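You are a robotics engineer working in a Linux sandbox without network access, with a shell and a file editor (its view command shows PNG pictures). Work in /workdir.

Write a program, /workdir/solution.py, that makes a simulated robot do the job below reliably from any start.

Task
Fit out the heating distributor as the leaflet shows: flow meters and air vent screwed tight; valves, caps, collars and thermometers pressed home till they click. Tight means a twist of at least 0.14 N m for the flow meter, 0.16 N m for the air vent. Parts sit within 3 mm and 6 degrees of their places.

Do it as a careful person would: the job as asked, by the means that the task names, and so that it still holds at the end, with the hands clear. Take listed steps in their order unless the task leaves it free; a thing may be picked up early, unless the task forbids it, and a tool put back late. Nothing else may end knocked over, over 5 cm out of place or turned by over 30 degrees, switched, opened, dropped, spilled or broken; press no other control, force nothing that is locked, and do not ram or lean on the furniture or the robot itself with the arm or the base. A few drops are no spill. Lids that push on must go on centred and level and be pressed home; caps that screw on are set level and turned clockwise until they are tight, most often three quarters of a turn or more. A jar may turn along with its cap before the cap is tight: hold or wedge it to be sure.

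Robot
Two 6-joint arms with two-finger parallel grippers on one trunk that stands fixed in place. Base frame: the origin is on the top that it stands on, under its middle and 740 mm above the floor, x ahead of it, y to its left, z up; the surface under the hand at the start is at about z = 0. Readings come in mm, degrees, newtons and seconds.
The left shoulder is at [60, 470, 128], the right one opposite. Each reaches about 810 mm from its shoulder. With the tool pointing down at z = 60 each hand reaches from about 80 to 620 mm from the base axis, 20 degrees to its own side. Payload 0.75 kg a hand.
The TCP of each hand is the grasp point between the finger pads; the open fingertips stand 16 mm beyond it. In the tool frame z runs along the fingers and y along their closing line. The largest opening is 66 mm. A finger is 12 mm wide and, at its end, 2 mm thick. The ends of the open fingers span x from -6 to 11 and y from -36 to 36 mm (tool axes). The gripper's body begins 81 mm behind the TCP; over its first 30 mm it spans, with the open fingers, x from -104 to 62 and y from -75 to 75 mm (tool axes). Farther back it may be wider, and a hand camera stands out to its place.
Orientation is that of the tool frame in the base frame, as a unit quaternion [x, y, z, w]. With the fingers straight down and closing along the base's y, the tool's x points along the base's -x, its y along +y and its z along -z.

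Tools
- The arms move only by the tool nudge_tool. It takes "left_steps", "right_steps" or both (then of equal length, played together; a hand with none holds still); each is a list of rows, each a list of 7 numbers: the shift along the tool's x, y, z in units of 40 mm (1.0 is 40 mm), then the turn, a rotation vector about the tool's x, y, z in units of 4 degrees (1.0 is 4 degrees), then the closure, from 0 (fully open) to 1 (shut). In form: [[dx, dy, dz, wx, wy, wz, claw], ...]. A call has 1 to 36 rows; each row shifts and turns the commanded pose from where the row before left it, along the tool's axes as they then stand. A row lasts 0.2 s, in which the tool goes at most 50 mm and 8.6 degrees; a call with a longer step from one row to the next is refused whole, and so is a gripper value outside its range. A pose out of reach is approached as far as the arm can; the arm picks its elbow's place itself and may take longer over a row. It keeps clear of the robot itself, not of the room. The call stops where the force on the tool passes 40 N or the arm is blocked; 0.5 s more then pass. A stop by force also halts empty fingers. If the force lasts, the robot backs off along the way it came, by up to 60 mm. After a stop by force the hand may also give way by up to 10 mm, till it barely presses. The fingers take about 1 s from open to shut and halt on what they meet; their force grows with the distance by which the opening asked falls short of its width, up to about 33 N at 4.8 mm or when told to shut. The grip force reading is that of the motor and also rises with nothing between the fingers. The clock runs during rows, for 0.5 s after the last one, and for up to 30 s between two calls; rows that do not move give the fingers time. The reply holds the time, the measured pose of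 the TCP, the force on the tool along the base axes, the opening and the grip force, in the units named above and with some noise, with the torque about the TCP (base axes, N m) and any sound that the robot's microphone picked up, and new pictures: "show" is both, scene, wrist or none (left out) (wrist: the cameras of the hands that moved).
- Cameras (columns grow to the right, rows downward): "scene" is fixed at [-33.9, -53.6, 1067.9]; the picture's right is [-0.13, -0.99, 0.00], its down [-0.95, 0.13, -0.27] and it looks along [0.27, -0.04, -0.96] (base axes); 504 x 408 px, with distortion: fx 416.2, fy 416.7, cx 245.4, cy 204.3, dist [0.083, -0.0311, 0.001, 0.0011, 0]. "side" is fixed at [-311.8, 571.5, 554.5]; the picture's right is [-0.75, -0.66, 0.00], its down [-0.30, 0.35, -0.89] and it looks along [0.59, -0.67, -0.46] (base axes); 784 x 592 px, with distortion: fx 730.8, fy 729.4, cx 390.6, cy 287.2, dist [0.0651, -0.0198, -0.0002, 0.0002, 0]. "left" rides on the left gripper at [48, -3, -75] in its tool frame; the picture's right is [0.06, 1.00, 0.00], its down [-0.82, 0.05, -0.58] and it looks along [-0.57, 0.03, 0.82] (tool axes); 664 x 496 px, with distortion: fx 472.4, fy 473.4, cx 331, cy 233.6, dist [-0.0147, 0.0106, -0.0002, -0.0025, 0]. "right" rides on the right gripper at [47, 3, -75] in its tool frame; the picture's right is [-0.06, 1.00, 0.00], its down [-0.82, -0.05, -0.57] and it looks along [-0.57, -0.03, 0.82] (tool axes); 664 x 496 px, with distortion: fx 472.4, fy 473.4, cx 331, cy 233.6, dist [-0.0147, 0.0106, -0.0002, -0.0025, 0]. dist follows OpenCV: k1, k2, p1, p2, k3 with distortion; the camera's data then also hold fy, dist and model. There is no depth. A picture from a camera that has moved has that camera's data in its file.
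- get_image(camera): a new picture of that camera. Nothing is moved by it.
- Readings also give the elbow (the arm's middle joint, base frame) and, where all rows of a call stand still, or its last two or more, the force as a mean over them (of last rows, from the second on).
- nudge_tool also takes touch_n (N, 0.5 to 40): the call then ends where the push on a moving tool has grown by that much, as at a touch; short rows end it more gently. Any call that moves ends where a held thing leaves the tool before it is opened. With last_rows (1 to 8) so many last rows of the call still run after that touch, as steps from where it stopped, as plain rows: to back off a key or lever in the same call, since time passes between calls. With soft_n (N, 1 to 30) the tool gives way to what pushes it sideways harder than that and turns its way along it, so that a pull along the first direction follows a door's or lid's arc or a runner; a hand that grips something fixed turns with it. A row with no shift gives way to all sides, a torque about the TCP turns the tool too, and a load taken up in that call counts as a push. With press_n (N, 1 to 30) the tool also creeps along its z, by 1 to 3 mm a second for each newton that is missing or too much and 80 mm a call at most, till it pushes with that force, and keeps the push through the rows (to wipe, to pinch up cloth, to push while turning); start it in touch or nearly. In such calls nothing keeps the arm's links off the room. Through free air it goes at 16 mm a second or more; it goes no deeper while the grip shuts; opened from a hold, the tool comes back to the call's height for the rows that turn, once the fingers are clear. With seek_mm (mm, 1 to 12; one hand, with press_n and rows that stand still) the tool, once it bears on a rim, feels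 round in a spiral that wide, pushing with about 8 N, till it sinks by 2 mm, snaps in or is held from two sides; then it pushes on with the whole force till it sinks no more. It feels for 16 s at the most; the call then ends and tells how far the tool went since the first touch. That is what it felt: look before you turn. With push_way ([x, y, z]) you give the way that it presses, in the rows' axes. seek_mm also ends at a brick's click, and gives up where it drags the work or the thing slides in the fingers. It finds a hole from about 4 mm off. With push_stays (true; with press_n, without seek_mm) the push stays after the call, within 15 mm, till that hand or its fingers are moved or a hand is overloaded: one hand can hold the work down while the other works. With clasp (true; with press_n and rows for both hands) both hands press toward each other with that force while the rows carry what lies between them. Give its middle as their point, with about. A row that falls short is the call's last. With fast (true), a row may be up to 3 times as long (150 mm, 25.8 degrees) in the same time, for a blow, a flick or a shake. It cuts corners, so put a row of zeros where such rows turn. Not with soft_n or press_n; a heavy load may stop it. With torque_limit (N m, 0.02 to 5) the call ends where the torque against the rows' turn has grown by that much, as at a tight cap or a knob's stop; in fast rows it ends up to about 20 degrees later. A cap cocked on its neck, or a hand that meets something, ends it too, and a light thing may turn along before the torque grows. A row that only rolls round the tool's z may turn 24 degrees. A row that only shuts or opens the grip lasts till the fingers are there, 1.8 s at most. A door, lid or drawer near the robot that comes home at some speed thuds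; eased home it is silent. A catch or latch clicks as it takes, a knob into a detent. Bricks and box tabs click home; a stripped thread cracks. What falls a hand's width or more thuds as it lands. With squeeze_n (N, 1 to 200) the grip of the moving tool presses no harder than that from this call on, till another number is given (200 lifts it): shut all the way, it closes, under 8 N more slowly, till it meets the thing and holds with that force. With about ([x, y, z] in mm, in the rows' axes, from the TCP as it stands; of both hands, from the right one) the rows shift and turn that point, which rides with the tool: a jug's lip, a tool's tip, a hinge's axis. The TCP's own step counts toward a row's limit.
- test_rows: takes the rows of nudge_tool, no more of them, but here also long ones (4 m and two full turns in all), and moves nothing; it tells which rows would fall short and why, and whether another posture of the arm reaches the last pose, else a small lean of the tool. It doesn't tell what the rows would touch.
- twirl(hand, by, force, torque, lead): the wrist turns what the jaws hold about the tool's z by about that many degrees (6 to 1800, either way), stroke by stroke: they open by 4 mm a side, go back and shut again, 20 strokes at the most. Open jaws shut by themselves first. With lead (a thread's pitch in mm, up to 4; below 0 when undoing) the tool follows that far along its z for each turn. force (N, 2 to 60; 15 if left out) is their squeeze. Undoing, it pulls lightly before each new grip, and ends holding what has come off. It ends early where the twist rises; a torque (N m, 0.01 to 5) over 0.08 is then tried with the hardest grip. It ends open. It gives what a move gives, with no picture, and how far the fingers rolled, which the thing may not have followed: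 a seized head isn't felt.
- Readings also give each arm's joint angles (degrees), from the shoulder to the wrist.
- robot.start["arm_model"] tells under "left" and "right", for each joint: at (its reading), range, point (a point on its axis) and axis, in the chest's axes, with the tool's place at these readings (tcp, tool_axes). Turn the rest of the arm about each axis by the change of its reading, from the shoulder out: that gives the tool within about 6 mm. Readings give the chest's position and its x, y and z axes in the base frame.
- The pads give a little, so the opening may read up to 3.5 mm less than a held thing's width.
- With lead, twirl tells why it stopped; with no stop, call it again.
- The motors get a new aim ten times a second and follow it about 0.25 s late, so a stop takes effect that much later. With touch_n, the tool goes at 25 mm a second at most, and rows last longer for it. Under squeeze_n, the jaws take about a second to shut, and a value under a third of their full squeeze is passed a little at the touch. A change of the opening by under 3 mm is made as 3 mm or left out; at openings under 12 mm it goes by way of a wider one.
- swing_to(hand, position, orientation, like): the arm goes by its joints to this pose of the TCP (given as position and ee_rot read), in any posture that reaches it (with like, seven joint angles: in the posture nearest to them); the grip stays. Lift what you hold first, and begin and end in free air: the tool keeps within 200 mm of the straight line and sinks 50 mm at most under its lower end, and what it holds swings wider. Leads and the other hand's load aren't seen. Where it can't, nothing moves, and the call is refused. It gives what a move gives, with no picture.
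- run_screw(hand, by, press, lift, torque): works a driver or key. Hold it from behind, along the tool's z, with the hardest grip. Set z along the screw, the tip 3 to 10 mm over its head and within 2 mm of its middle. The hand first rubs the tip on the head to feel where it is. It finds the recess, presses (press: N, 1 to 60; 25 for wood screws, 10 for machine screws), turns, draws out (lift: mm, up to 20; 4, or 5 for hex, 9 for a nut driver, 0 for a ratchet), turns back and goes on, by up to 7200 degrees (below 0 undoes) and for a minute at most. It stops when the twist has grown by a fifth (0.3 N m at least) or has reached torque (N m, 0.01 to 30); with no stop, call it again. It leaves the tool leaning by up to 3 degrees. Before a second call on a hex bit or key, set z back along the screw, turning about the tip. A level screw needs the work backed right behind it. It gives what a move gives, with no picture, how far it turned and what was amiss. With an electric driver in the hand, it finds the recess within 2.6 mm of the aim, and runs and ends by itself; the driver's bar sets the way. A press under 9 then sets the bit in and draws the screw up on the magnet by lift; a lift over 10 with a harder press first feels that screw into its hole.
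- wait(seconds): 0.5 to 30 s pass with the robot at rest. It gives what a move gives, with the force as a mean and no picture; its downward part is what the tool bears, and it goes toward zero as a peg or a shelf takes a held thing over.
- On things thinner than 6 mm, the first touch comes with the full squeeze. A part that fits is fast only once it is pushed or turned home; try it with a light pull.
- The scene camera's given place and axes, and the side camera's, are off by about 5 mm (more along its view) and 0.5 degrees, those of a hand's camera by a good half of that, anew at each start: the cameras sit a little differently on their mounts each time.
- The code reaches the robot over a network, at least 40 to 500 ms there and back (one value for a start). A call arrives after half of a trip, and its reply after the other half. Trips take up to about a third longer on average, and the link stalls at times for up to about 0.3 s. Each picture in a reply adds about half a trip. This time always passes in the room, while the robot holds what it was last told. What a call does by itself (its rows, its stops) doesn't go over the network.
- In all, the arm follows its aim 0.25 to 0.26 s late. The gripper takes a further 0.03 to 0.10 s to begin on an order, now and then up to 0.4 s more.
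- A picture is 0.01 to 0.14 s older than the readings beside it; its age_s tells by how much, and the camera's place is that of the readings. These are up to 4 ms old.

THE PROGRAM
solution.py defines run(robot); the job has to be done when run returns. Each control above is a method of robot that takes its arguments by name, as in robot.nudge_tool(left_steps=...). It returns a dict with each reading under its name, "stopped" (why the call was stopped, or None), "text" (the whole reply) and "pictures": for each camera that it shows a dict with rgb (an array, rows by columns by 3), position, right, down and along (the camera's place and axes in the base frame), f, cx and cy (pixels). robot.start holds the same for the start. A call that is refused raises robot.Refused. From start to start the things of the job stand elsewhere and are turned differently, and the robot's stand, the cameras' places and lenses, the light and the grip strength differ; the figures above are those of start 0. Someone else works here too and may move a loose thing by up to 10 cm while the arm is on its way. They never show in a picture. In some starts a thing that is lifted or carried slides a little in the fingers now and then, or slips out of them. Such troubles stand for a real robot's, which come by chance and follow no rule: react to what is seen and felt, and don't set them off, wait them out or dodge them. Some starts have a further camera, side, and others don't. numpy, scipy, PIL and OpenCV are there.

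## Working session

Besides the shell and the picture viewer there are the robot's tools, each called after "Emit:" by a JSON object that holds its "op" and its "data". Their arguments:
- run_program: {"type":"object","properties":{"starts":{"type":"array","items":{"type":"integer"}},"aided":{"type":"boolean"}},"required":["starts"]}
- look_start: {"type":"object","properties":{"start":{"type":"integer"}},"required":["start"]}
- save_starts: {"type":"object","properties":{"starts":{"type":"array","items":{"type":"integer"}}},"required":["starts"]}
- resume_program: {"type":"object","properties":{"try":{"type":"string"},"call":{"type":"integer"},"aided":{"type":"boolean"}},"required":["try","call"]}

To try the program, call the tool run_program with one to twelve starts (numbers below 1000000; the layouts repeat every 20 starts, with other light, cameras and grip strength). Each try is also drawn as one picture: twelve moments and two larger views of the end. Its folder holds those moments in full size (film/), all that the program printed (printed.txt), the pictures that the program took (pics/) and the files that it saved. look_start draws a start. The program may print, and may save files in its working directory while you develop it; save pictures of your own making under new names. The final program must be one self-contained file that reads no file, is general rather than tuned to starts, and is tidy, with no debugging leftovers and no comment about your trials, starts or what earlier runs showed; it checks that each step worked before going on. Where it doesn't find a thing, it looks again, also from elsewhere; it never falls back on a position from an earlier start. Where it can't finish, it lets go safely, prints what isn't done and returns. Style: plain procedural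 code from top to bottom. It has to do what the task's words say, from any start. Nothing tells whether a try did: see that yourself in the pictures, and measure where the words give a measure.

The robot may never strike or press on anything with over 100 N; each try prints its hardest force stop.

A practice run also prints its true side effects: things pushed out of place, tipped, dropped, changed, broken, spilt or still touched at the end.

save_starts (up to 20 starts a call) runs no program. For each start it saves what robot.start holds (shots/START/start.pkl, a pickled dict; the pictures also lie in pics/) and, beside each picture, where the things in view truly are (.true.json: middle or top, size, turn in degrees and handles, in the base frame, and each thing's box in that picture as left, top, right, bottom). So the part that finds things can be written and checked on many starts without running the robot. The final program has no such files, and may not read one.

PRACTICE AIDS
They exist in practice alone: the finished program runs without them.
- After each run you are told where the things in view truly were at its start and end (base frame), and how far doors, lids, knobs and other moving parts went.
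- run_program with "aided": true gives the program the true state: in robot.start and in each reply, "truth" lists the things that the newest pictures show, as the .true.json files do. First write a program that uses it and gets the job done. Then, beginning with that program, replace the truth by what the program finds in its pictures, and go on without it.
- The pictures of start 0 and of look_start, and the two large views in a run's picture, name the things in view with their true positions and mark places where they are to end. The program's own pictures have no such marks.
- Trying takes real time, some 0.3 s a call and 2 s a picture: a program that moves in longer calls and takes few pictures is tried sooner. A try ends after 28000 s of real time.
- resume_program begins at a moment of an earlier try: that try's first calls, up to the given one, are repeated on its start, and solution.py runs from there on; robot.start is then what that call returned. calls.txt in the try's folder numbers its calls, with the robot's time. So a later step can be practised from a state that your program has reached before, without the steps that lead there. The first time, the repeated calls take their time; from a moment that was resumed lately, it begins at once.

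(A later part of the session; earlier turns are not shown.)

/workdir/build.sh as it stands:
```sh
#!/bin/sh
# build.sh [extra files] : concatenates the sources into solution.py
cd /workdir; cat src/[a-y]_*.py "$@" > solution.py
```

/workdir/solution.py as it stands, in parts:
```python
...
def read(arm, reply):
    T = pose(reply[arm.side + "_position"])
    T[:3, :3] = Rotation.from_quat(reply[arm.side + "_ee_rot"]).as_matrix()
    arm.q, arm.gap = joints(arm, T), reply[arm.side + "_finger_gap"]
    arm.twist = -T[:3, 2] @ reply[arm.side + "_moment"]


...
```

```bash
cd /workdir; ./build.sh h2.py; python3 -c "import ast;ast.parse(open('solution.py').read())"; (OMP_NUM_THREADS=1 timeout 550 python3 t12.py 0 1 2 3 4 5 6 7 8 9 > v/t12a.txt 2>&1 & OMP_NUM_THREADS=1 timeout 550 python3 t12.py 10 11 12 13 14 15 16 17 18 19 > v/t12b.txt 2>&1; wait); cat v/t12a.txt v/t12b.txt
```

```text
0 26 RELAY flow  2.0 -105 st 46 lift 0 gap 14  | flow /L 2.6 r -45 | RELAY flow  4.0 90 st None lift 0 gap 14  | flow /L 3.0 r -45 | valve/L 3.7 l 55 | RELAY valve 0.4 90 st None lift 0 gap 14  | valve/L 1.9 l -35
1 20 flow /L 4.2 r -60 | RELAY flow  5.0 105 st None lift 0 gap 14  | flow /L 2.5 r -45 | valve/L 4.3 l -65 | valve/L 9.2 l -40 | red t 5.6 r 45
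2 19 flow /L 6.4 r 55 | RELAY flow  2.0 90 st 46 lift 0 gap 14  | flow /L 3.0 r -45 | valve/L 5.3 l -35 | RELAY valve 1.0 -75 st None lift 0 gap 14  | valve/L 2.3 l -40
3 14 flow /L 6.3 r -45 | flow /L 7.1 r -65 | valve/L 3.2 l -35 | valve/L 5.4 l -55
4 16 flow /L 6.0 r -60 | valve/L 4.3 l 60 | RELAY valve 0.0 90 st None lift 0 gap 14  | valve/L 2.4 l 45
5 22 RELAY flow  0.1 75 st None lift 0 gap 14  | flow /L 2.7 r -45 | RELAY valve 0.1 105 st None lift 0 gap 14  | valve/L 1.9 l 45 | valve/L 9.5 l -60
6 25 RELAY flow  2.3 105 st 55 lift 0 gap 14  | flow /L 2.8 r -45 | valve/L 6.9 l -65 | RELAY valve 7.6 75 st 7 lift 0 gap 14  | valve/L 2.1 l -35
7 19 flow /L 4.8 r -50 | RELAY flow  0.0 105 st None lift 0 gap 14  | flow /L 2.7 r -45 | valve/L 2.6 l -45 | valve/L 3.7 l -45
8 19 flow /L 5.1 r 55 | RELAY flow  3.8 105 st None lift 0 gap 14  | flow /L 2.9 r -50 | valve/L 4.4 l 40 | valve/L 3.3 l -60
9 25 RELAY flow  0.0 90 st None lift 0 gap 14  | flow /L 3.0 r -45 | flow /L 7.0 r -35 | valve/L 3.3 l 55 | RELAY valve 0.0 90 st None lift 0 gap 14  | valve/L 1.4 l 35
10 36 flow /L 7.1 r -60 | valve/L 4.5 l 65 | RELAY valve 0.0 90 st None lift 0 gap 14  | valve/L 2.4 l -40
11 16 RELAY flow  0.0 -90 st None lift 0 gap 14  | flow /L 2.6 r -45
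12 19 flow /L 6.4 r -65 | flow /L 6.4 r -50 | valve/L 2.5 l -50 | RELAY valve 4.9 105 st None lift 0 gap 14  | valve/L 2.1 l -35
13 21 RELAY flow  0.0 105 st None lift 0 gap 14  | flow /L 2.6 r -45 | RELAY flow  0.1 -90 st None lift 0 gap 14  | flow /L 2.7 r -45 | valve/L 3.8 l 60 | valve/L 4.5 l -55 | red t 7.2 r 45
14 23 RELAY flow  0.0 90 st None lift 0 gap 14  | flow /L 2.7 r -45 | RELAY valve 4.5 90 st 7 lift 0 gap 7  | valve/L 1.9 l 45 | RELAY cap 3.1 -30 st None lift 0 gap 14  | valve/L 5.2 l -45
15 20 RELAY flow  0.7 105 st None lift 0 gap 14  | flow /L 2.7 r -45 | RELAY flow  4.4 105 st 55 lift 0 gap 7  | flow /L 3.0 r -45 | valve/L 3.4 l -60 | valve/L 6.1 l -45
16 24 RELAY flow  0.0 105 st None lift 0 gap 14  | flow /L 2.6 r -45 | RELAY flow  0.5 90 st None lift 0 gap 14  | flow /L 3.0 r -45 | valve/L 4.9 l 55 | RELAY valve 0.8 -90 st None lift 0 gap 14  | valve/L 1.4 l 35
17 19 RELAY flow  1.0 -90 st None lift 0 gap 7  | flow /L 2.8 r -45 | valve/L 3.3 l -45 | valve/L 6.1 l -30
18 21 flow /L 6.8 r -50 | flow /L 3.3 r -45 | valve/L 3.4 l -60 | RELAY valve 0.0 90 st None lift 0 gap 14  | valve/L 1.9 l 45
19 20 flow /L 8.5 r -60 | valve/L 5.5 l -60 | RELAY valve 0.1 105 st None lift 0 gap 14  | valve/L 2.0 l 45 | red t 5.3 r 40
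```

Emit:
{"op": "run_program", "data": {"starts": [26,27,28,29,32,33,34,35,36,37,38,39], "aided": true}}

```text
start 26: the program ran to its end; ended at 1922 s after 600 calls; force stops 0; side effects: none; picture: runs/024_start26/film.png
truly, at the start (base frame, mm): heating distributor middle [293.0, -49.0, 47.0], turned -89.0 degrees; valve insert middle [330.0, 335.0, 21.0], turned -89.0 degrees; valve cap middle [260.0, 333.0, 18.0], turned -89.0 degrees; flow meter middle [335.0, -324.0, 16.0], turned -58.0 degrees; locking collar middle [250.0, -265.0, 10.0], turned -13.0 degrees; valve insert middle [349.0, 280.0, 16.0], turned -23.0 degrees; valve cap middle [232.0, 255.0, 18.0], turned -92.0 degrees; flow meter middle [327.0, -367.0, 37.0], turned -90.0 degrees; locking collar middle [243.0, -336.0, 10.0], turned -115.0 degrees; valve insert middle [333.0, 148.0, 16.0], turned -171.0 degrees; valve cap middle [253.0, 200.0, 18.0], turned 142.0 degrees; flow meter middle [328.0, -445.0, 37.0], turned -90.0 degrees; locking collar middle [258.0, -445.0, 10.0], turned -90.0 degrees; air vent middle [398.0, -445.0, 37.0], turned -90.0 degrees; red thermometer middle [397.0, -289.0, 23.0], turned -90.0 degrees; blue thermometer middle [402.0, 258.0, 23.0], turned -89.0 degrees
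truly, at the end (base frame, mm): heating distributor middle [292.0, -54.0, 47.0], turned -91.0 degrees; valve insert middle [251.0, -59.0, 89.0], turned -105.0 degrees; valve cap middle [251.0, -115.0, 99.0], turned -45.0 degrees; flow meter middle [331.0, -60.0, 105.0], turned -165.0 degrees; locking collar middle [331.0, -60.0, 96.0], turned -41.0 degrees; valve insert middle [251.0, -115.0, 89.0], turned 93.0 degrees; valve cap middle [251.0, -59.0, 99.0], turned -156.0 degrees; flow meter middle [332.0, -4.0, 105.0], turned -21.0 degrees; locking collar middle [331.0, -116.0, 96.0], turned -64.0 degrees; valve insert middle [252.0, -3.0, 89.0], turned 103.0 degrees; valve cap middle [252.0, -3.0, 99.0], turned 158.0 degrees; flow meter middle [331.0, -116.0, 105.0], turned -70.0 degrees; locking collar middle [332.0, -4.0, 96.0], turned 62.0 degrees; air vent middle [330.0, -172.0, 105.0], turned -37.0 degrees; red thermometer middle [333.0, 52.0, 91.0], turned -80.0 degrees; blue thermometer middle [253.0, 53.0, 91.0], turned -92.0 degrees
[600] The distributor is fitted out.
calls 600 sim 1922 wall 3355 cpu 457

start 27: the program ran to its end; ended at 2024 s after 623 calls; force stops 0; side effects: none; picture: runs/024_start27/film.png
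truly, at the start (base frame, mm): heating distributor middle [320.0, 0.0, 47.0], turned -90.0 degrees; valve insert middle [330.0, 393.0, 21.0], turned -90.0 degrees; valve cap middle [260.0, 393.0, 18.0], turned -90.0 degrees; flow meter middle [315.0, -219.0, 16.0], turned -55.0 degrees; locking collar middle [238.0, -245.0, 10.0], turned -78.0 degrees; valve insert middle [291.0, 211.0, 16.0], turned 125.0 degrees; valve cap middle [258.0, 288.0, 18.0], turned 22.0 degrees; flow meter middle [271.0, -322.0, 16.0], turned -123.0 degrees; locking collar middle [375.0, -342.0, 10.0], turned -174.0 degrees; valve insert middle [358.0, 208.0, 16.0], turned 5.0 degrees; valve cap middle [230.0, 204.0, 18.0], turned 140.0 degrees; flow meter middle [330.0, -393.0, 37.0], turned -90.0 degrees; locking collar middle [260.0, -393.0, 10.0], turned -90.0 degrees; air vent middle [400.0, -393.0, 37.0], turned -90.0 degrees; red thermometer middle [400.0, -237.0, 23.0], turned -90.0 degrees; blue thermometer middle [400.0, 315.0, 23.0], turned -90.0 degrees
truly, at the end (base frame, mm): heating distributor middle [321.0, 0.0, 47.0], turned -90.0 degrees; valve insert middle [281.0, -62.0, 89.0], turned -106.0 degrees; valve cap middle [281.0, -62.0, 99.0], turned 152.0 degrees; flow meter middle [361.0, -62.0, 105.0], turned 5.0 degrees; locking collar middle [361.0, -62.0, 96.0], turned -33.0 degrees; valve insert middle [281.0, -6.0, 89.0], turned -166.0 degrees; valve cap middle [281.0, -6.0, 99.0], turned -38.0 degrees; flow meter middle [361.0, 50.0, 105.0], turned -158.0 degrees; locking collar middle [361.0, -6.0, 96.0], turned -178.0 degrees; valve insert middle [281.0, 50.0, 89.0], turned 80.0 degrees; valve cap middle [281.0, 50.0, 99.0], turned 153.0 degrees; flow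 meter middle [361.0, -6.0, 105.0], turned -75.0 degrees; locking collar middle [361.0, 50.0, 96.0], turned -97.0 degrees; air vent middle [361.0, -118.0, 105.0], turned -13.0 degrees; red thermometer middle [361.0, 106.0, 91.0], turned -75.0 degrees; blue thermometer middle [281.0, 106.0, 91.0], turned 127.0 degrees
[370] Setback: the fingers did not get the collar
[623] The distributor is fitted out.
calls 623 sim 2024 wall 3457 cpu 499

start 28: the program ran to its end; ended at 1952 s after 600 calls; force stops 0; side effects: none; picture: runs/024_start28/film.png
truly, at the start (base frame, mm): heating distributor middle [300.0, -2.0, 47.0], turned -84.0 degrees; valve insert middle [329.0, 405.0, 21.0], turned -91.0 degrees; valve cap middle [259.0, 406.0, 18.0], turned -91.0 degrees; flow meter middle [303.0, -214.0, 16.0], turned -83.0 degrees; locking collar middle [282.0, -245.0, 10.0], turned 90.0 degrees; valve insert middle [370.0, 233.0, 15.0], turned 92.0 degrees; valve cap middle [250.0, 300.0, 18.0], turned 10.0 degrees; flow meter middle [330.0, -264.0, 16.0], turned -63.0 degrees; locking collar middle [260.0, -315.0, 10.0], turned -90.0 degrees; valve insert middle [354.0, 258.0, 15.0], turned -35.0 degrees; valve cap middle [256.0, 250.0, 18.0], turned -91.0 degrees; flow meter middle [330.0, -393.0, 37.0], turned -90.0 degrees; locking collar middle [260.0, -393.0, 10.0], turned -90.0 degrees; air vent middle [400.0, -393.0, 37.0], turned -90.0 degrees; red thermometer middle [400.0, -237.0, 23.0], turned -90.0 degrees; blue thermometer middle [398.0, 326.0, 23.0], turned -91.0 degrees
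truly, at the end (base frame, mm): heating distributor middle [301.0, -6.0, 47.0], turned -82.0 degrees; valve insert middle [262.0, -17.0, 89.0], turned -122.0 degrees; valve cap middle [270.0, -72.0, 99.0], turned -76.0 degrees; flow meter middle [349.0, -62.0, 105.0], turned 6.0 degrees; locking collar middle [349.0, -62.0, 96.0], turned 60.0 degrees; valve insert middle [270.0, -72.0, 89.0], turned 37.0 degrees; valve cap middle [262.0, -17.0, 99.0], turned 11.0 degrees; flow meter middle [341.0, -6.0, 105.0], turned -158.0 degrees; locking collar middle [341.0, -6.0, 96.0], turned -32.0 degrees; valve insert middle [255.0, 39.0, 89.0], turned 80.0 degrees; valve cap middle [255.0, 39.0, 99.0], turned -79.0 degrees; flow meter middle [334.0, 49.0, 105.0], turned -62.0 degrees; locking collar middle [334.0, 49.0, 96.0], turned 58.0 degrees; air vent middle [357.0, -117.0, 105.0], turned -19.0 degrees; red thermometer middle [326.0, 105.0, 92.0], turned -81.0 degrees; blue thermometer middle [247.0, 94.0, 92.0], turned -93.0 degrees
[600] The distributor is fitted out.
calls 600 sim 1952 wall 3335 cpu 432

start 29: the program ran to its end; ended at 1997 s after 654 calls; force stops 0; side effects: none; picture: runs/024_start29/film.png
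truly, at the start (base frame, mm): heating distributor middle [320.0, 0.0, 47.0], turned -90.0 degrees; valve insert middle [327.0, 395.0, 21.0], turned -92.0 degrees; valve cap middle [257.0, 397.0, 18.0], turned -92.0 degrees; flow meter middle [314.0, -197.0, 19.0], turned -120.0 degrees; locking collar middle [297.0, -258.0, 10.0], turned 47.0 degrees; valve insert middle [239.0, 306.0, 16.0], turned 1.0 degrees; valve cap middle [280.0, 350.0, 18.0], turned 174.0 degrees; flow meter middle [271.0, -343.0, 16.0], turned 52.0 degrees; locking collar middle [230.0, -291.0, 10.0], turned -149.0 degrees; valve insert middle [354.0, 236.0, 16.0], turned -57.0 degrees; valve cap middle [278.0, 256.0, 18.0], turned 43.0 degrees; flow meter middle [330.0, -393.0, 37.0], turned -90.0 degrees; locking collar middle [260.0, -393.0, 10.0], turned -90.0 degrees; air vent middle [400.0, -393.0, 37.0], turned -90.0 degrees; red thermometer middle [400.0, -237.0, 23.0], turned -90.0 degrees; blue thermometer middle [395.0, 315.0, 23.0], turned -92.0 degrees
truly, at the end (base frame, mm): heating distributor middle [322.0, 1.0, 47.0], turned -88.0 degrees; valve insert middle [284.0, -62.0, 89.0], turned -99.0 degrees; valve cap middle [284.0, -62.0, 99.0], turned 141.0 degrees; flow meter middle [362.0, -3.0, 105.0], turned -173.0 degrees; locking collar middle [364.0, -59.0, 96.0], turned 98.0 degrees; valve insert middle [280.0, 50.0, 89.0], turned 67.0 degrees; valve cap middle [282.0, -6.0, 99.0], turned 169.0 degrees; flow meter middle [364.0, -59.0, 105.0], turned 177.0 degrees; locking collar middle [362.0, -3.0, 96.0], turned -88.0 degrees; valve insert middle [282.0, -6.0, 89.0], turned 82.0 degrees; valve cap middle [280.0, 50.0, 99.0], turned 1.0 degrees; flow meter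 middle [360.0, 53.0, 105.0], turned -80.0 degrees; locking collar middle [360.0, 53.0, 96.0], turned 53.0 degrees; air vent middle [367.0, -115.0, 105.0], turned -30.0 degrees; red thermometer middle [358.0, 109.0, 91.0], turned -84.0 degrees; blue thermometer middle [278.0, 106.0, 91.0], turned -89.0 degrees
[654] The distributor is fitted out.
calls 654 sim 1997 wall 3346 cpu 419

start 32: the program ran to its end; ended at 1918 s after 636 calls; force stops 2, the hardest at 42 N; side effects: none; picture: runs/024_start32/film.png
truly, at the start (base frame, mm): heating distributor middle [316.0, -55.0, 47.0], turned -91.0 degrees; valve insert middle [330.0, 343.0, 21.0], turned -90.0 degrees; valve cap middle [260.0, 343.0, 18.0], turned -90.0 degrees; flow meter middle [316.0, -266.0, 16.0], turned -57.0 degrees; locking collar middle [243.0, -279.0, 10.0], turned -157.0 degrees; valve insert middle [315.0, 162.0, 16.0], turned -102.0 degrees; valve cap middle [260.0, 265.0, 18.0], turned -90.0 degrees; flow meter middle [303.0, -323.0, 16.0], turned 172.0 degrees; locking collar middle [258.0, -381.0, 10.0], turned 82.0 degrees; valve insert middle [273.0, 206.0, 16.0], turned 66.0 degrees; valve cap middle [250.0, 154.0, 18.0], turned 22.0 degrees; flow meter middle [330.0, -443.0, 37.0], turned -90.0 degrees; locking collar middle [260.0, -443.0, 10.0], turned -90.0 degrees; air vent middle [400.0, -443.0, 37.0], turned -90.0 degrees; red thermometer middle [400.0, -287.0, 23.0], turned -90.0 degrees; blue thermometer middle [400.0, 265.0, 23.0], turned -90.0 degrees
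truly, at the end (base frame, mm): heating distributor middle [319.0, -54.0, 47.0], turned -89.0 degrees; valve insert middle [281.0, -117.0, 89.0], turned -174.0 degrees; valve cap middle [281.0, -117.0, 99.0], turned -67.0 degrees; flow meter middle [359.0, -59.0, 105.0], turned 168.0 degrees; locking collar middle [361.0, -115.0, 96.0], turned -106.0 degrees; valve insert middle [279.0, -61.0, 89.0], turned 97.0 degrees; valve cap middle [279.0, -61.0, 99.0], turned -71.0 degrees; flow meter middle [361.0, -115.0, 105.0], turned 175.0 degrees; locking collar middle [359.0, -59.0, 96.0], turned 46.0 degrees; valve insert middle [278.0, -5.0, 89.0], turned 51.0 degrees; valve cap middle [278.0, -5.0, 99.0], turned 52.0 degrees; flow meter middle [358.0, -3.0, 105.0], turned -4.0 degrees; locking collar middle [358.0, -3.0, 96.0], turned -119.0 degrees; air vent middle [362.0, -171.0, 105.0], turned 15.0 degrees; red thermometer middle [357.0, 53.0, 91.0], turned -87.0 degrees; blue thermometer middle [277.0, 51.0, 91.0], turned -84.0 degrees
[636] The distributor is fitted out.
calls 636 sim 1918 wall 3278 cpu 431

start 33: the program ran to its end; ended at 2155 s after 628 calls; force stops 0; side effects: none; picture: runs/024_start33/film.png
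truly, at the start (base frame, mm): heating distributor middle [315.0, 55.0, 47.0], turned -89.0 degrees; valve insert middle [330.0, 443.0, 21.0], turned -90.0 degrees; valve cap middle [260.0, 443.0, 18.0], turned -90.0 degrees; flow meter middle [370.0, -248.0, 16.0], turned 115.0 degrees; locking collar middle [248.0, -183.0, 10.0], turned 100.0 degrees; valve insert middle [253.0, 311.0, 16.0], turned 135.0 degrees; valve cap middle [370.0, 282.0, 18.0], turned -117.0 degrees; flow meter middle [304.0, -233.0, 16.0], turned -141.0 degrees; locking collar middle [232.0, -250.0, 10.0], turned 134.0 degrees; valve insert middle [315.0, 393.0, 16.0], turned 165.0 degrees; valve cap middle [253.0, 252.0, 18.0], turned -175.0 degrees; flow meter middle [330.0, -343.0, 37.0], turned -90.0 degrees; locking collar middle [260.0, -343.0, 10.0], turned -90.0 degrees; air vent middle [400.0, -343.0, 37.0], turned -90.0 degrees; red thermometer middle [400.0, -187.0, 23.0], turned -90.0 degrees; blue thermometer middle [400.0, 365.0, 23.0], turned -90.0 degrees
truly, at the end (base frame, mm): heating distributor middle [317.0, 51.0, 47.0], turned -91.0 degrees; valve insert middle [277.0, 45.0, 89.0], turned -137.0 degrees; valve cap middle [276.0, -11.0, 99.0], turned -57.0 degrees; flow meter middle [357.0, 44.0, 105.0], turned -157.0 degrees; locking collar middle [356.0, -12.0, 96.0], turned 147.0 degrees; valve insert middle [277.0, 101.0, 89.0], turned 70.0 degrees; valve cap middle [277.0, 101.0, 99.0], turned -146.0 degrees; flow meter middle [356.0, -12.0, 105.0], turned -175.0 degrees; locking collar middle [357.0, 44.0, 96.0], turned -155.0 degrees; valve insert middle [276.0, -11.0, 89.0], turned 95.0 degrees; valve cap middle [277.0, 45.0, 99.0], turned -164.0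 degrees; flow meter middle [357.0, 100.0, 105.0], turned 7.0 degrees; locking collar middle [357.0, 100.0, 96.0], turned -100.0 degrees; air vent middle [355.0, -68.0, 105.0], turned -21.0 degrees; red thermometer middle [358.0, 156.0, 91.0], turned -100.0 degrees; blue thermometer middle [278.0, 158.0, 91.0], turned -90.0 degrees
[405] Setback: the fingers did not get the valve insert
[420] Setback: the arm was stopped: stopped in row 1 (left hand): the held thing left the tool; the commanded pose is now the measured one
[628] The distributor is fitted out.
calls 628 sim 2155 wall 3680 cpu 544

start 34: the program ran to its end; ended at 2259 s after 621 calls; force stops 0; side effects: none; picture: runs/024_start34/film.png
truly, at the start (base frame, mm): heating distributor middle [294.0, -9.0, 47.0], turned -88.0 degrees; valve insert middle [336.0, 402.0, 21.0], turned -92.0 degrees; valve cap middle [266.0, 404.0, 18.0], turned -92.0 degrees; flow meter middle [330.0, -237.0, 37.0], turned -90.0 degrees; locking collar middle [232.0, -233.0, 10.0], turned 12.0 degrees; valve insert middle [375.0, 240.0, 15.0], turned -73.0 degrees; valve cap middle [273.0, 265.0, 18.0], turned 82.0 degrees; flow meter middle [307.0, -287.0, 16.0], turned -154.0 degrees; locking collar middle [255.0, -293.0, 10.0], turned -43.0 degrees; valve insert middle [227.0, 217.0, 15.0], turned 119.0 degrees; valve cap middle [374.0, 268.0, 18.0], turned 91.0 degrees; flow meter middle [330.0, -393.0, 37.0], turned -90.0 degrees; locking collar middle [260.0, -393.0, 10.0], turned -90.0 degrees; air vent middle [400.0, -393.0, 37.0], turned -90.0 degrees; red thermometer middle [400.0, -237.0, 23.0], turned -90.0 degrees; blue thermometer middle [404.0, 322.0, 23.0], turned -92.0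 degrees
truly, at the end (base frame, mm): heating distributor middle [296.0, -9.0, 47.0], turned -87.0 degrees; valve insert middle [254.0, 39.0, 89.0], turned -127.0 degrees; valve cap middle [260.0, -73.0, 99.0], turned -67.0 degrees; flow meter middle [336.0, -13.0, 105.0], turned -105.0 degrees; locking collar middle [340.0, -68.0, 96.0], turned 69.0 degrees; valve cap middle [254.0, 39.0, 99.0], turned 28.0 degrees; flow meter middle [340.0, -68.0, 105.0], turned -162.0 degrees; locking collar middle [333.0, 43.0, 96.0], turned 61.0 degrees; valve cap middle [257.0, -17.0, 99.0], turned 84.0 degrees; flow meter middle [333.0, 43.0, 105.0], turned -65.0 degrees; locking collar middle [336.0, -13.0, 96.0], turned 21.0 degrees; air vent middle [343.0, -124.0, 105.0], turned 57.0 degrees; red thermometer middle [330.0, 99.0, 92.0], turned -5.0 degrees; blue thermometer middle [250.0, 95.0, 92.0], turned 104.0 degrees; valve tray middle [334.0, 324.0, 13.0], turned -92.0 degrees; meter tray middle [329.0, -316.0, 13.0], turned -90.0 degrees
[341] Setback: the fingers did not get the collar
[464] Setback: no free way
[621] The distributor is fitted out.
calls 621 sim 2258 wall 3636 cpu 524

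start 35: the program ran to its end; ended at 1929 s after 604 calls; force stops 1, the hardest at 40 N; side effects: none; picture: runs/024_start35/film.png
truly, at the start (base frame, mm): heating distributor middle [306.0, 4.0, 47.0], turned -89.0 degrees; valve insert middle [337.0, 395.0, 21.0], turned -90.0 degrees; valve cap middle [267.0, 396.0, 18.0], turned -90.0 degrees; flow meter middle [312.0, -253.0, 16.0], turned 139.0 degrees; locking collar middle [260.0, -237.0, 10.0], turned -90.0 degrees; valve insert middle [359.0, 303.0, 15.0], turned 3.0 degrees; valve cap middle [254.0, 297.0, 18.0], turned -93.0 degrees; flow meter middle [364.0, -346.0, 16.0], turned 132.0 degrees; locking collar middle [260.0, -315.0, 10.0], turned -90.0 degrees; valve insert middle [393.0, 254.0, 16.0], turned -12.0 degrees; valve cap middle [266.0, 240.0, 18.0], turned -90.0 degrees; flow meter middle [330.0, -393.0, 37.0], turned -90.0 degrees; locking collar middle [260.0, -393.0, 10.0], turned -90.0 degrees; air vent middle [400.0, -393.0, 37.0], turned -90.0 degrees; red thermometer middle [400.0, -237.0, 23.0], turned -90.0 degrees; blue thermometer middle [407.0, 317.0, 23.0], turned -90.0 degrees
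truly, at the end (base frame, mm): heating distributor middle [308.0, 4.0, 47.0], turned -89.0 degrees; valve insert middle [268.0, -3.0, 89.0], turned -173.0 degrees; valve cap middle [270.0, -59.0, 99.0], turned -100.0 degrees; flow meter middle [350.0, -57.0, 105.0], turned -100.0 degrees; locking collar middle [350.0, -57.0, 96.0], turned -130.0 degrees; valve insert middle [270.0, -59.0, 89.0], turned 146.0 degrees; valve cap middle [268.0, -3.0, 99.0], turned -89.0 degrees; flow meter middle [347.0, 55.0, 105.0], turned -179.0 degrees; locking collar middle [348.0, -1.0, 96.0], turned -28.0 degrees; valve cap middle [267.0, 53.0, 99.0], turned -76.0 degrees; flow meter middle [348.0, -1.0, 105.0], turned -88.0 degrees; locking collar middle [347.0, 55.0, 96.0], turned 52.0 degrees; air vent middle [351.0, -113.0, 105.0], turned -33.0 degrees; red thermometer middle [346.0, 111.0, 92.0], turned -98.0 degrees; blue thermometer middle [266.0, 109.0, 92.0], turned -150.0 degrees; plant bay light switch middle [460.0, -555.0, 344.0], turned to 18.0 degrees (shut 0.0, open 18.0)
truly, parts that move: plant bay light switch turns from 0 (shut) to 18 (open) degrees: 18 at the start, 18 to 18 on the way, 18 at the end
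[604] The distributor is fitted out.
calls 604 sim 1929 wall 3342 cpu 442

start 36: the program ran to its end; ended at 1834 s after 567 calls; force stops 0; side effects: none; picture: runs/024_start36/film.png
truly, at the start (base frame, mm): heating distributor middle [300.0, 10.0, 47.0], turned -90.0 degrees; valve insert middle [330.0, 393.0, 21.0], turned -90.0 degrees; valve cap middle [260.0, 393.0, 18.0], turned -90.0 degrees; flow meter middle [346.0, -270.0, 16.0], turned -133.0 degrees; locking collar middle [304.0, -336.0, 10.0], turned 129.0 degrees; valve insert middle [266.0, 212.0, 16.0], turned 108.0 degrees; valve cap middle [245.0, 295.0, 18.0], turned 163.0 degrees; flow meter middle [336.0, -188.0, 19.0], turned 152.0 degrees; locking collar middle [238.0, -340.0, 10.0], turned -15.0 degrees; valve insert middle [310.0, 210.0, 16.0], turned 92.0 degrees; valve cap middle [332.0, 271.0, 18.0], turned 104.0 degrees; flow meter middle [327.0, -390.0, 37.0], turned -89.0 degrees; locking collar middle [257.0, -392.0, 10.0], turned -89.0 degrees; air vent middle [397.0, -388.0, 37.0], turned -89.0 degrees; red thermometer middle [393.0, -232.0, 23.0], turned -89.0 degrees; blue thermometer middle [400.0, 315.0, 23.0], turned -90.0 degrees
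truly, at the end (base frame, mm): heating distributor middle [305.0, 11.0, 47.0], turned -88.0 degrees; valve cap middle [267.0, -52.0, 99.0], turned 140.0 degrees; flow meter middle [347.0, -49.0, 105.0], turned -79.0 degrees; locking collar middle [347.0, -49.0, 96.0], turned 108.0 degrees; valve insert middle [267.0, -52.0, 89.0], turned 110.0 degrees; valve cap middle [265.0, 4.0, 99.0], turned 109.0 degrees; flow meter middle [345.0, 6.0, 105.0], turned 127.0 degrees; locking collar middle [345.0, 6.0, 96.0], turned 77.0 degrees; valve insert middle [265.0, 4.0, 89.0], turned 86.0 degrees; valve cap middle [263.0, 60.0, 99.0], turned 52.0 degrees; flow meter middle [343.0, 62.0, 105.0], turned -62.0 degrees; locking collar middle [343.0, 62.0, 96.0], turned -95.0 degrees; air vent middle [349.0, -105.0, 105.0], turned 69.0 degrees; red thermometer middle [341.0, 118.0, 91.0], turned -86.0 degrees; blue thermometer middle [261.0, 116.0, 91.0], turned -84.0 degrees; plant bay light switch middle [460.0, -555.0, 344.0], turned to 18.0 degrees (shut 0.0, open 18.0)
truly, parts that move: plant bay light switch turns from 0 (shut) to 18 (open) degrees: 18 at the start, 18 to 18 on the way, 18 at the end
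[567] The distributor is fitted out.
calls 567 sim 1834 wall 3213 cpu 453

start 37: the program ran to its end; ended at 2039 s after 593 calls; force stops 0; side effects: none; picture: runs/024_start37/film.png
truly, at the start (base frame, mm): heating distributor middle [306.0, -56.0, 47.0], turned -87.0 degrees; valve insert middle [332.0, 355.0, 21.0], turned -89.0 degrees; valve cap middle [262.0, 354.0, 18.0], turned -89.0 degrees; flow meter middle [345.0, -320.0, 16.0], turned 172.0 degrees; locking collar middle [291.0, -276.0, 10.0], turned 64.0 degrees; valve insert middle [317.0, 170.0, 16.0], turned -20.0 degrees; valve cap middle [263.0, 276.0, 18.0], turned -89.0 degrees; flow meter middle [330.0, -365.0, 37.0], turned -90.0 degrees; locking collar middle [280.0, -363.0, 10.0], turned 119.0 degrees; valve insert middle [344.0, 238.0, 16.0], turned -96.0 degrees; valve cap middle [273.0, 226.0, 18.0], turned -5.0 degrees; flow meter middle [330.0, -443.0, 37.0], turned -90.0 degrees; locking collar middle [260.0, -443.0, 10.0], turned -90.0 degrees; air vent middle [400.0, -443.0, 37.0], turned -90.0 degrees; red thermometer middle [400.0, -287.0, 23.0], turned -90.0 degrees; blue thermometer middle [403.0, 278.0, 23.0], turned -89.0 degrees
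truly, at the end (base frame, mm): heating distributor middle [307.0, -59.0, 47.0], turned -87.0 degrees; valve insert middle [267.0, -67.0, 89.0], turned -96.0 degrees; valve cap middle [270.0, -123.0, 99.0], turned -63.0 degrees; flow meter middle [350.0, -119.0, 105.0], turned -97.0 degrees; locking collar middle [347.0, -63.0, 96.0], turned -4.0 degrees; valve insert middle [265.0, -11.0, 89.0], turned 75.0 degrees; valve cap middle [267.0, -67.0, 99.0], turned -156.0 degrees; flow meter middle [347.0, -63.0, 105.0], turned -93.0 degrees; locking collar middle [350.0, -119.0, 96.0], turned 115.0 degrees; valve insert middle [270.0, -123.0, 89.0], turned 166.0 degrees; valve cap middle [265.0, -11.0, 99.0], turned 18.0 degrees; flow meter middle [345.0, -7.0, 105.0], turned -76.0 degrees; locking collar middle [345.0, -7.0, 96.0], turned 44.0 degrees; air vent middle [353.0, -175.0, 105.0], turned 56.0 degrees; red thermometer middle [342.0, 49.0, 91.0], turned -83.0 degrees; blue thermometer middle [262.0, 45.0, 91.0], turned -98.0 degrees
[593] The distributor is fitted out.
calls 593 sim 2039 wall 3295 cpu 386

start 38: the program ran to its end; ended at 1985 s after 612 calls; force stops 0; side effects: none; picture: runs/024_start38/film.png
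truly, at the start (base frame, mm): heating distributor middle [309.0, 7.0, 47.0], turned -87.0 degrees; valve insert middle [336.0, 396.0, 21.0], turned -91.0 degrees; valve cap middle [266.0, 397.0, 18.0], turned -91.0 degrees; flow meter middle [371.0, -343.0, 16.0], turned 18.0 degrees; locking collar middle [254.0, -209.0, 10.0], turned -54.0 degrees; valve insert middle [376.0, 249.0, 16.0], turned 29.0 degrees; valve cap middle [245.0, 316.0, 18.0], turned 27.0 degrees; flow meter middle [318.0, -353.0, 16.0], turned -61.0 degrees; locking collar middle [261.0, -294.0, 10.0], turned -52.0 degrees; valve insert middle [283.0, 279.0, 16.0], turned -78.0 degrees; valve cap middle [263.0, 241.0, 18.0], turned -91.0 degrees; flow meter middle [330.0, -393.0, 37.0], turned -90.0 degrees; locking collar middle [260.0, -393.0, 10.0], turned -90.0 degrees; air vent middle [400.0, -393.0, 37.0], turned -90.0 degrees; red thermometer middle [400.0, -237.0, 23.0], turned -90.0 degrees; blue thermometer middle [405.0, 317.0, 23.0], turned -91.0 degrees
truly, at the end (base frame, mm): heating distributor middle [310.0, 4.0, 47.0], turned -88.0 degrees; valve insert middle [270.0, -3.0, 89.0], turned -115.0 degrees; valve cap middle [272.0, -59.0, 99.0], turned 155.0 degrees; flow meter middle [350.0, 0.0, 105.0], turned -147.0 degrees; locking collar middle [352.0, -56.0, 96.0], turned -92.0 degrees; valve cap middle [268.0, 53.0, 99.0], turned -14.0 degrees; flow meter middle [352.0, -56.0, 105.0], turned -141.0 degrees; locking collar middle [350.0, 0.0, 96.0], turned 8.0 degrees; valve insert middle [272.0, -59.0, 89.0], turned -14.0 degrees; valve cap middle [270.0, -3.0, 99.0], turned -70.0 degrees; flow meter middle [348.0, 56.0, 105.0], turned -63.0 degrees; locking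 collar middle [348.0, 56.0, 96.0], turned 40.0 degrees; air vent middle [354.0, -112.0, 105.0], turned -26.0 degrees; red thermometer middle [346.0, 112.0, 91.0], turned 12.0 degrees; blue thermometer middle [267.0, 109.0, 91.0], turned -152.0 degrees; valve tray middle [334.0, 318.0, 13.0], turned -91.0 degrees
[612] The distributor is fitted out.
calls 612 sim 1985 wall 3376 cpu 442

start 39: the program ran to its end; ended at 1748 s after 556 calls; force stops 0; side effects: none; picture: runs/024_start39/film.png
truly, at the start (base frame, mm): heating distributor middle [290.0, 42.0, 47.0], turned -92.0 degrees; valve insert middle [331.0, 450.0, 21.0], turned -91.0 degrees; valve cap middle [261.0, 451.0, 18.0], turned -91.0 degrees; flow meter middle [341.0, -216.0, 16.0], turned -128.0 degrees; locking collar middle [270.0, -193.0, 10.0], turned 100.0 degrees; valve insert middle [316.0, 346.0, 16.0], turned 122.0 degrees; valve cap middle [247.0, 339.0, 18.0], turned 51.0 degrees; flow meter middle [330.0, -265.0, 37.0], turned -90.0 degrees; locking collar middle [244.0, -272.0, 10.0], turned 98.0 degrees; valve insert middle [360.0, 309.0, 16.0], turned -41.0 degrees; valve cap middle [264.0, 261.0, 18.0], turned -61.0 degrees; flow meter middle [330.0, -343.0, 37.0], turned -90.0 degrees; locking collar middle [260.0, -343.0, 10.0], turned -90.0 degrees; air vent middle [400.0, -343.0, 37.0], turned -90.0 degrees; red thermometer middle [400.0, -187.0, 23.0], turned -90.0 degrees; blue thermometer middle [399.0, 371.0, 23.0], turned -91.0 degrees
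truly, at the end (base frame, mm): heating distributor middle [289.0, 41.0, 47.0], turned -92.0 degrees; valve insert middle [251.0, 93.0, 89.0], turned -140.0 degrees; valve cap middle [247.0, -19.0, 99.0], turned -73.0 degrees; flow meter middle [327.0, -22.0, 105.0], turned 132.0 degrees; locking collar middle [327.0, -22.0, 96.0], turned 150.0 degrees; valve insert middle [249.0, 37.0, 89.0], turned 152.0 degrees; valve cap middle [251.0, 93.0, 99.0], turned 5.0 degrees; flow meter middle [329.0, 34.0, 105.0], turned -38.0 degrees; locking collar middle [329.0, 34.0, 96.0], turned 171.0 degrees; valve insert middle [247.0, -19.0, 89.0], turned 32.0 degrees; valve cap middle [249.0, 37.0, 99.0], turned -49.0 degrees; flow meter middle [331.0, 90.0, 105.0], turned 2.0 degrees; locking collar middle [331.0, 90.0, 96.0], turned -101.0 degrees; air vent middle [325.0, -78.0, 105.0], turned 3.0 degrees; red thermometer middle [333.0, 146.0, 91.0], turned -82.0 degrees; blue thermometer middle [253.0, 149.0, 91.0], turned -85.0 degrees
truly, parts that move: plant bay light switch turns from 0 (shut) to 18 (open) degrees: 18 at the start, 18 to 18 on the way, 18 at the end
[556] The distributor is fitted out.
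calls 556 sim 1748 wall 3008 cpu 390
```

```bash
cd /workdir; ls runs | tail -14; cat pushes.sh; cat tr.sh
```

```text
023_start30
023_start31
024_start26
024_start27
024_start28
024_start29
024_start32
024_start33
024_start34
024_start35
024_start36
024_start37
024_start38
024_start39
#!/bin/sh
# last push of each press: force asked, force read, outcome
for d in runs/$1*; do echo "$d: $(awk '/## mark/{k=$6} /\* .*snap/{s=s"S"} /\* .*40 N/{s=s"!"} / push /{f=$4; match($0,/F \[.*\]/); F=substr($0,RSTART+3,RLENGTH-4); split(F,a,", "); z=a[3]; h=sqrt(a[1]^2+a[2]^2); p=1} /relax from/{if(p) printf "%s%d(%d/%d)%s ", substr(k,1,2), f, z, h, s; p=0; s=""}' $d/trace.txt)"; done
#!/bin/sh
# tr.sh run [from-call [to-call]] : the trace without the chatter
f=$(ls -d /workdir/runs/$1*|head -1)/trace.txt
grep -v "sight_fingers\|sight_distributor\|calibrate misfit\|foot_of" $f | awk -v a=${2:-0} -v b=${3:-99999} '/^\[/{n=substr($1,2)+0} n>=a&&n<=b' | sed 's/  */ /g' | cut -c1-${W:-190}
```

View /workdir/runs/024_start34/film.png

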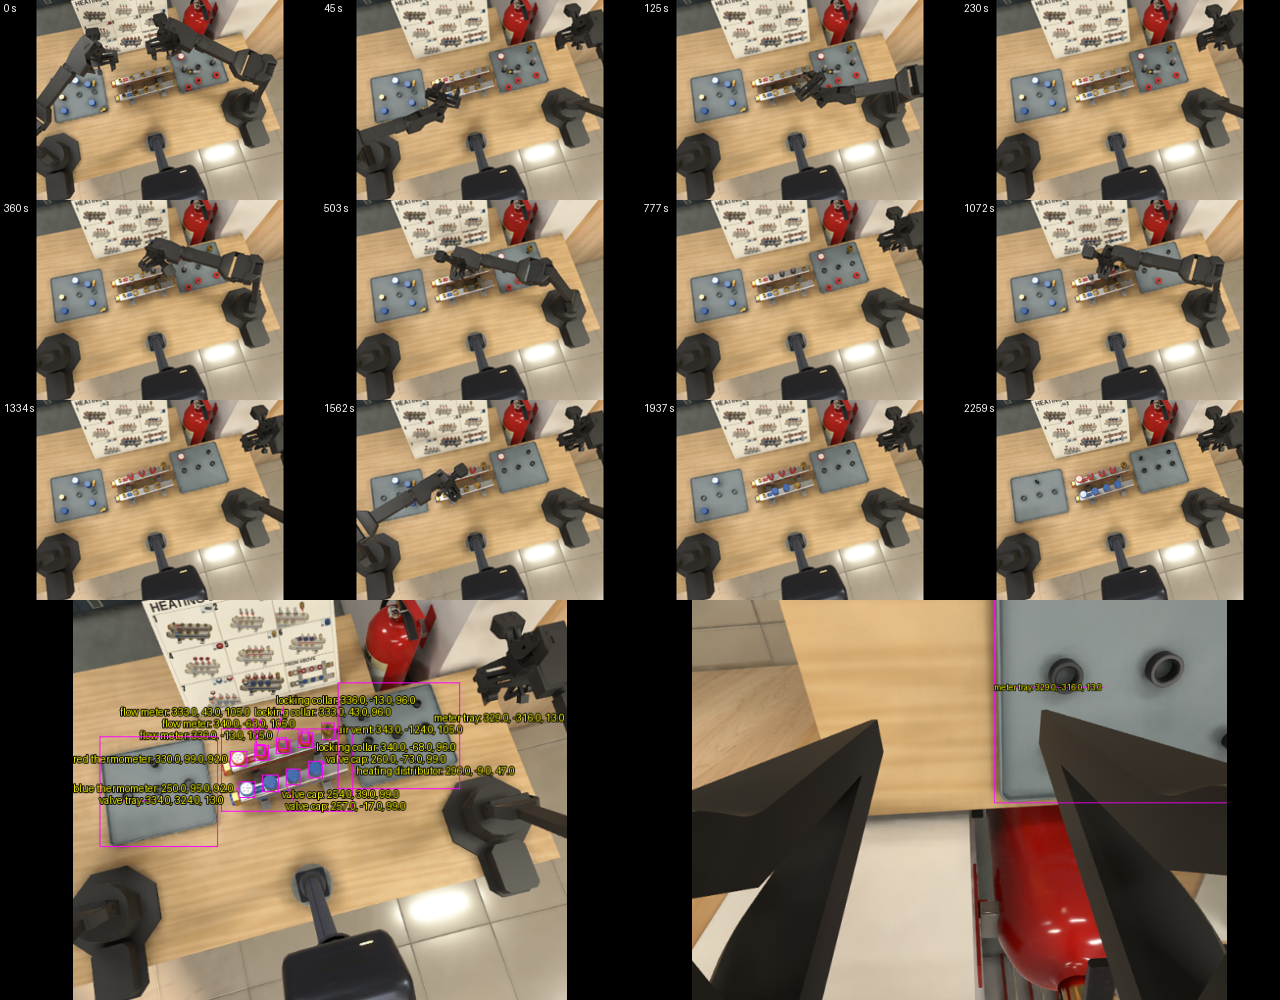

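```bash
cd /workdir; W=230 ./tr.sh 024_start27 358 385 | head -70; echo ======; W=230 ./tr.sh 024_start34 330 356 | head -60
```

```text
[358 1111s] refit distributor [324.4 -8.4 -0.4] q 0.52 c 0.89 
[358 1111s] refit collar [364.2 -8.7 97.9 20.5 0.1] q 0.67 c 0.99 true locking [361.0, -6.0, 98.0] 0
[358 1111s] sight_seated True foot 92.0
[360 1116s] come_down left q [-57.0 44.0 50.0 -0.0 70.0 2.0]
[361 1118s] push 5 -> tip [364.0 -9.5 103.5] tilt 16.8 F [1.0, -1.5, 14.4]
[362 1120s] * snap 
[362 1120s] push 9 -> tip [364.3 -9.2 102.8] tilt 16.7 F [-1.0, 3.0, 11.9]
[362 1120s] relax from [369.6 -17.4 105.7] F [-1.0, 3.0, 11.9]
[364 1123s] ## mark 364 collar
[364 1123s] choose collar [259.1 -394.8 10.0 156.3 0.1] cost 1.3 right {'lean': 30, 'spin': 90, 'station': None, 'lift': 0, 'width': np.float64(33.8), 'gap': np.float64(47.8)} -> (56, 80)
[366 1134s] choose collar [258.6 -394.7 10.2 171.2 0.2] cost 1.3 right {'lean': 30, 'spin': 300, 'station': None, 'lift': 0, 'width': np.float64(33.8), 'gap': np.float64(47.8)} -> (56, 80)
[367 1150s] refit collar [258.7 -395.6 9.3 -65.5 0.4] q 0.68 c 0.97 true locking [259.0, -393.0, 10.0] 0
[370 1156s] take raised Setback('the fingers did not get the collar')
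[370 1156s] advance raised Setback('the fingers did not get the collar')
[370 1156s] !! Setback: the fingers did not get the collar
[370 1156s] relax from [263.2 -402.0 8.9] F [1.2, 2.8, 7.6]
[378 1214s] survey_tray right [329.8 -317.4 -0.2]
 collar [291.0 -344.4 10.0 -9.3 0.0] q0.75 c0.98
 nest [400.8 -396.1 6.6 146.6 0.2] q0.00 c0.00
 nest [328.9 -395.0 9.2 134.1 0.5] q0.00 c0.00
 nest [329.7 -316.9 9.3 150.1 0.6] q0.51 c0.88
 nest [330.0 -239.2 10.6 51.2 0.1] q0.60 c0.64
 red thermometer n [399.6 -240.2 24.0 -136.6 0.5] q0.78 c0.88
[378 1214s] ## mark 378 collar
[378 1214s] choose collar [291.0 -344.4 10.0 -9.3 0.0] cost 1.2 right {'lean': 30, 'spin': 75, 'station': None, 'lift': 0, 'width': np.float64(33.8), 'gap': np.float64(47.8)} -> (56, 80)
[379 1233s] choose collar [291.2 -344.9 10.1 -95.3 0.0] cost 1.2 right {'lean': 30, 'spin': 75, 'station': None, 'lift': 0, 'width': np.float64(33.8), 'gap': np.float64(47.8)} -> (56, 80)
[380 1245s] refit collar [291.3 -344.4 9.5 92.6 0.6] q 0.73 c 0.99 true locking [291.0, -343.0, 10.0] 0
[384 1252s] take gap 32.5 held [5.8 0.0 13.6 -179.9 150.2]
======
[330 1139s] come_down left q [-61.0 41.0 57.0 -0.0 63.0 -5.0]
[331 1142s] push 5 -> tip [338.8 -3.7 102.6] tilt 16.4 F [-1.0, 1.4, 9.7]
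[332 1144s] push 9 -> tip [338.7 -3.9 102.3] tilt 16.3 F [0.2, -0.8, 15.5]
[333 1146s] * snap 
[333 1146s] push 13 -> tip [338.2 -3.5 101.6] tilt 16.0 F [1.2, -3.6, 16.9]
[333 1146s] relax from [343.3 -11.9 104.4] F [1.2, -3.6, 16.9]
[335 1149s] ## mark 335 collar
[335 1149s] choose collar [261.1 -289.7 10.0 73.4 0.1] cost 5.9 right {'lean': -25, 'spin': 30, 'station': None, 'lift': 0, 'width': np.float64(33.8), 'gap': np.float64(47.8)} -> (56, 260)
[337 1166s] choose collar [261.1 -289.7 10.0 73.4 0.1] cost 6.6 right {'lean': 20, 'spin': 45, 'station': None, 'lift': 0, 'width': np.float64(33.8), 'gap': np.float64(47.8)} -> (56, 60)
[338 1182s] refit collar [261.6 -290.0 9.5 21.1 0.2] q 0.72 c 1.00 true locking [254.0, -294.0, 10.0] 0
[341 1188s] take raised Setback('the fingers did not get the collar')
[341 1188s] advance raised Setback('the fingers did not get the collar')
[341 1188s] !! Setback: the fingers did not get the collar
[341 1188s] relax from [266.1 -286.8 7.3] F [-2.3, -2.3, 2.6]
[349 1246s] survey_tray right [337.3 -310.2 1.3]
 collar [295.9 -352.0 9.8 -147.0 0.1] q0.68 c0.98
 nest [409.7 -387.0 7.1 -136.2 0.0] q0.00 c0.00
 nest [338.7 -388.4 8.6 168.8 0.3] q0.00 c0.00
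 nest [337.4 -309.8 8.4 173.9 0.8] q0.49 c0.92
 nest [335.8 -231.6 9.0 134.3 0.1] q0.00 c0.00
 red thermometer n [404.7 -230.9 23.8 167.7 0.6] q0.76 c0.87
[349 1246s] ## mark 349 collar
[349 1246s] choose collar [295.9 -352.0 9.8 -147.0 0.1] cost 1.0 right {'lean': 30, 'spin': 345, 'station': None, 'lift': 0, 'width': np.float64(33.8), 'gap': np.float64(47.8)} -> (56, 80)
[350 1266s] choose collar [295.3 -352.6 9.8 -145.0 0.2] cost 1.0 right {'lean': 30, 'spin': 345, 'station': None, 'lift': 0, 'width': np.float64(33.8), 'gap': np.float64(47.8)} -> (56, 80)
[351 1281s] refit collar [296.3 -352.7 9.5 -9.0 0.5] q 0.69 c 0.98 true locking [287.0, -357.0, 10.0] 0
[355 1289s] take gap 32.3 held [7.9 0.0 15.1 -179.8 150.0]
[356 1297s] refit collar [335.2 45.5 168.2 107.7 1.5] q 0.58 c 0.99 true locking [332.0, 40.0, 168.0] 1
[356 1297s] sight_held True [8.6 -0.1 13.5 179.5 148.9]
[356 1297s] refit distributor [300.7 -9.3 3.9] q 0.53 c 0.69 
```

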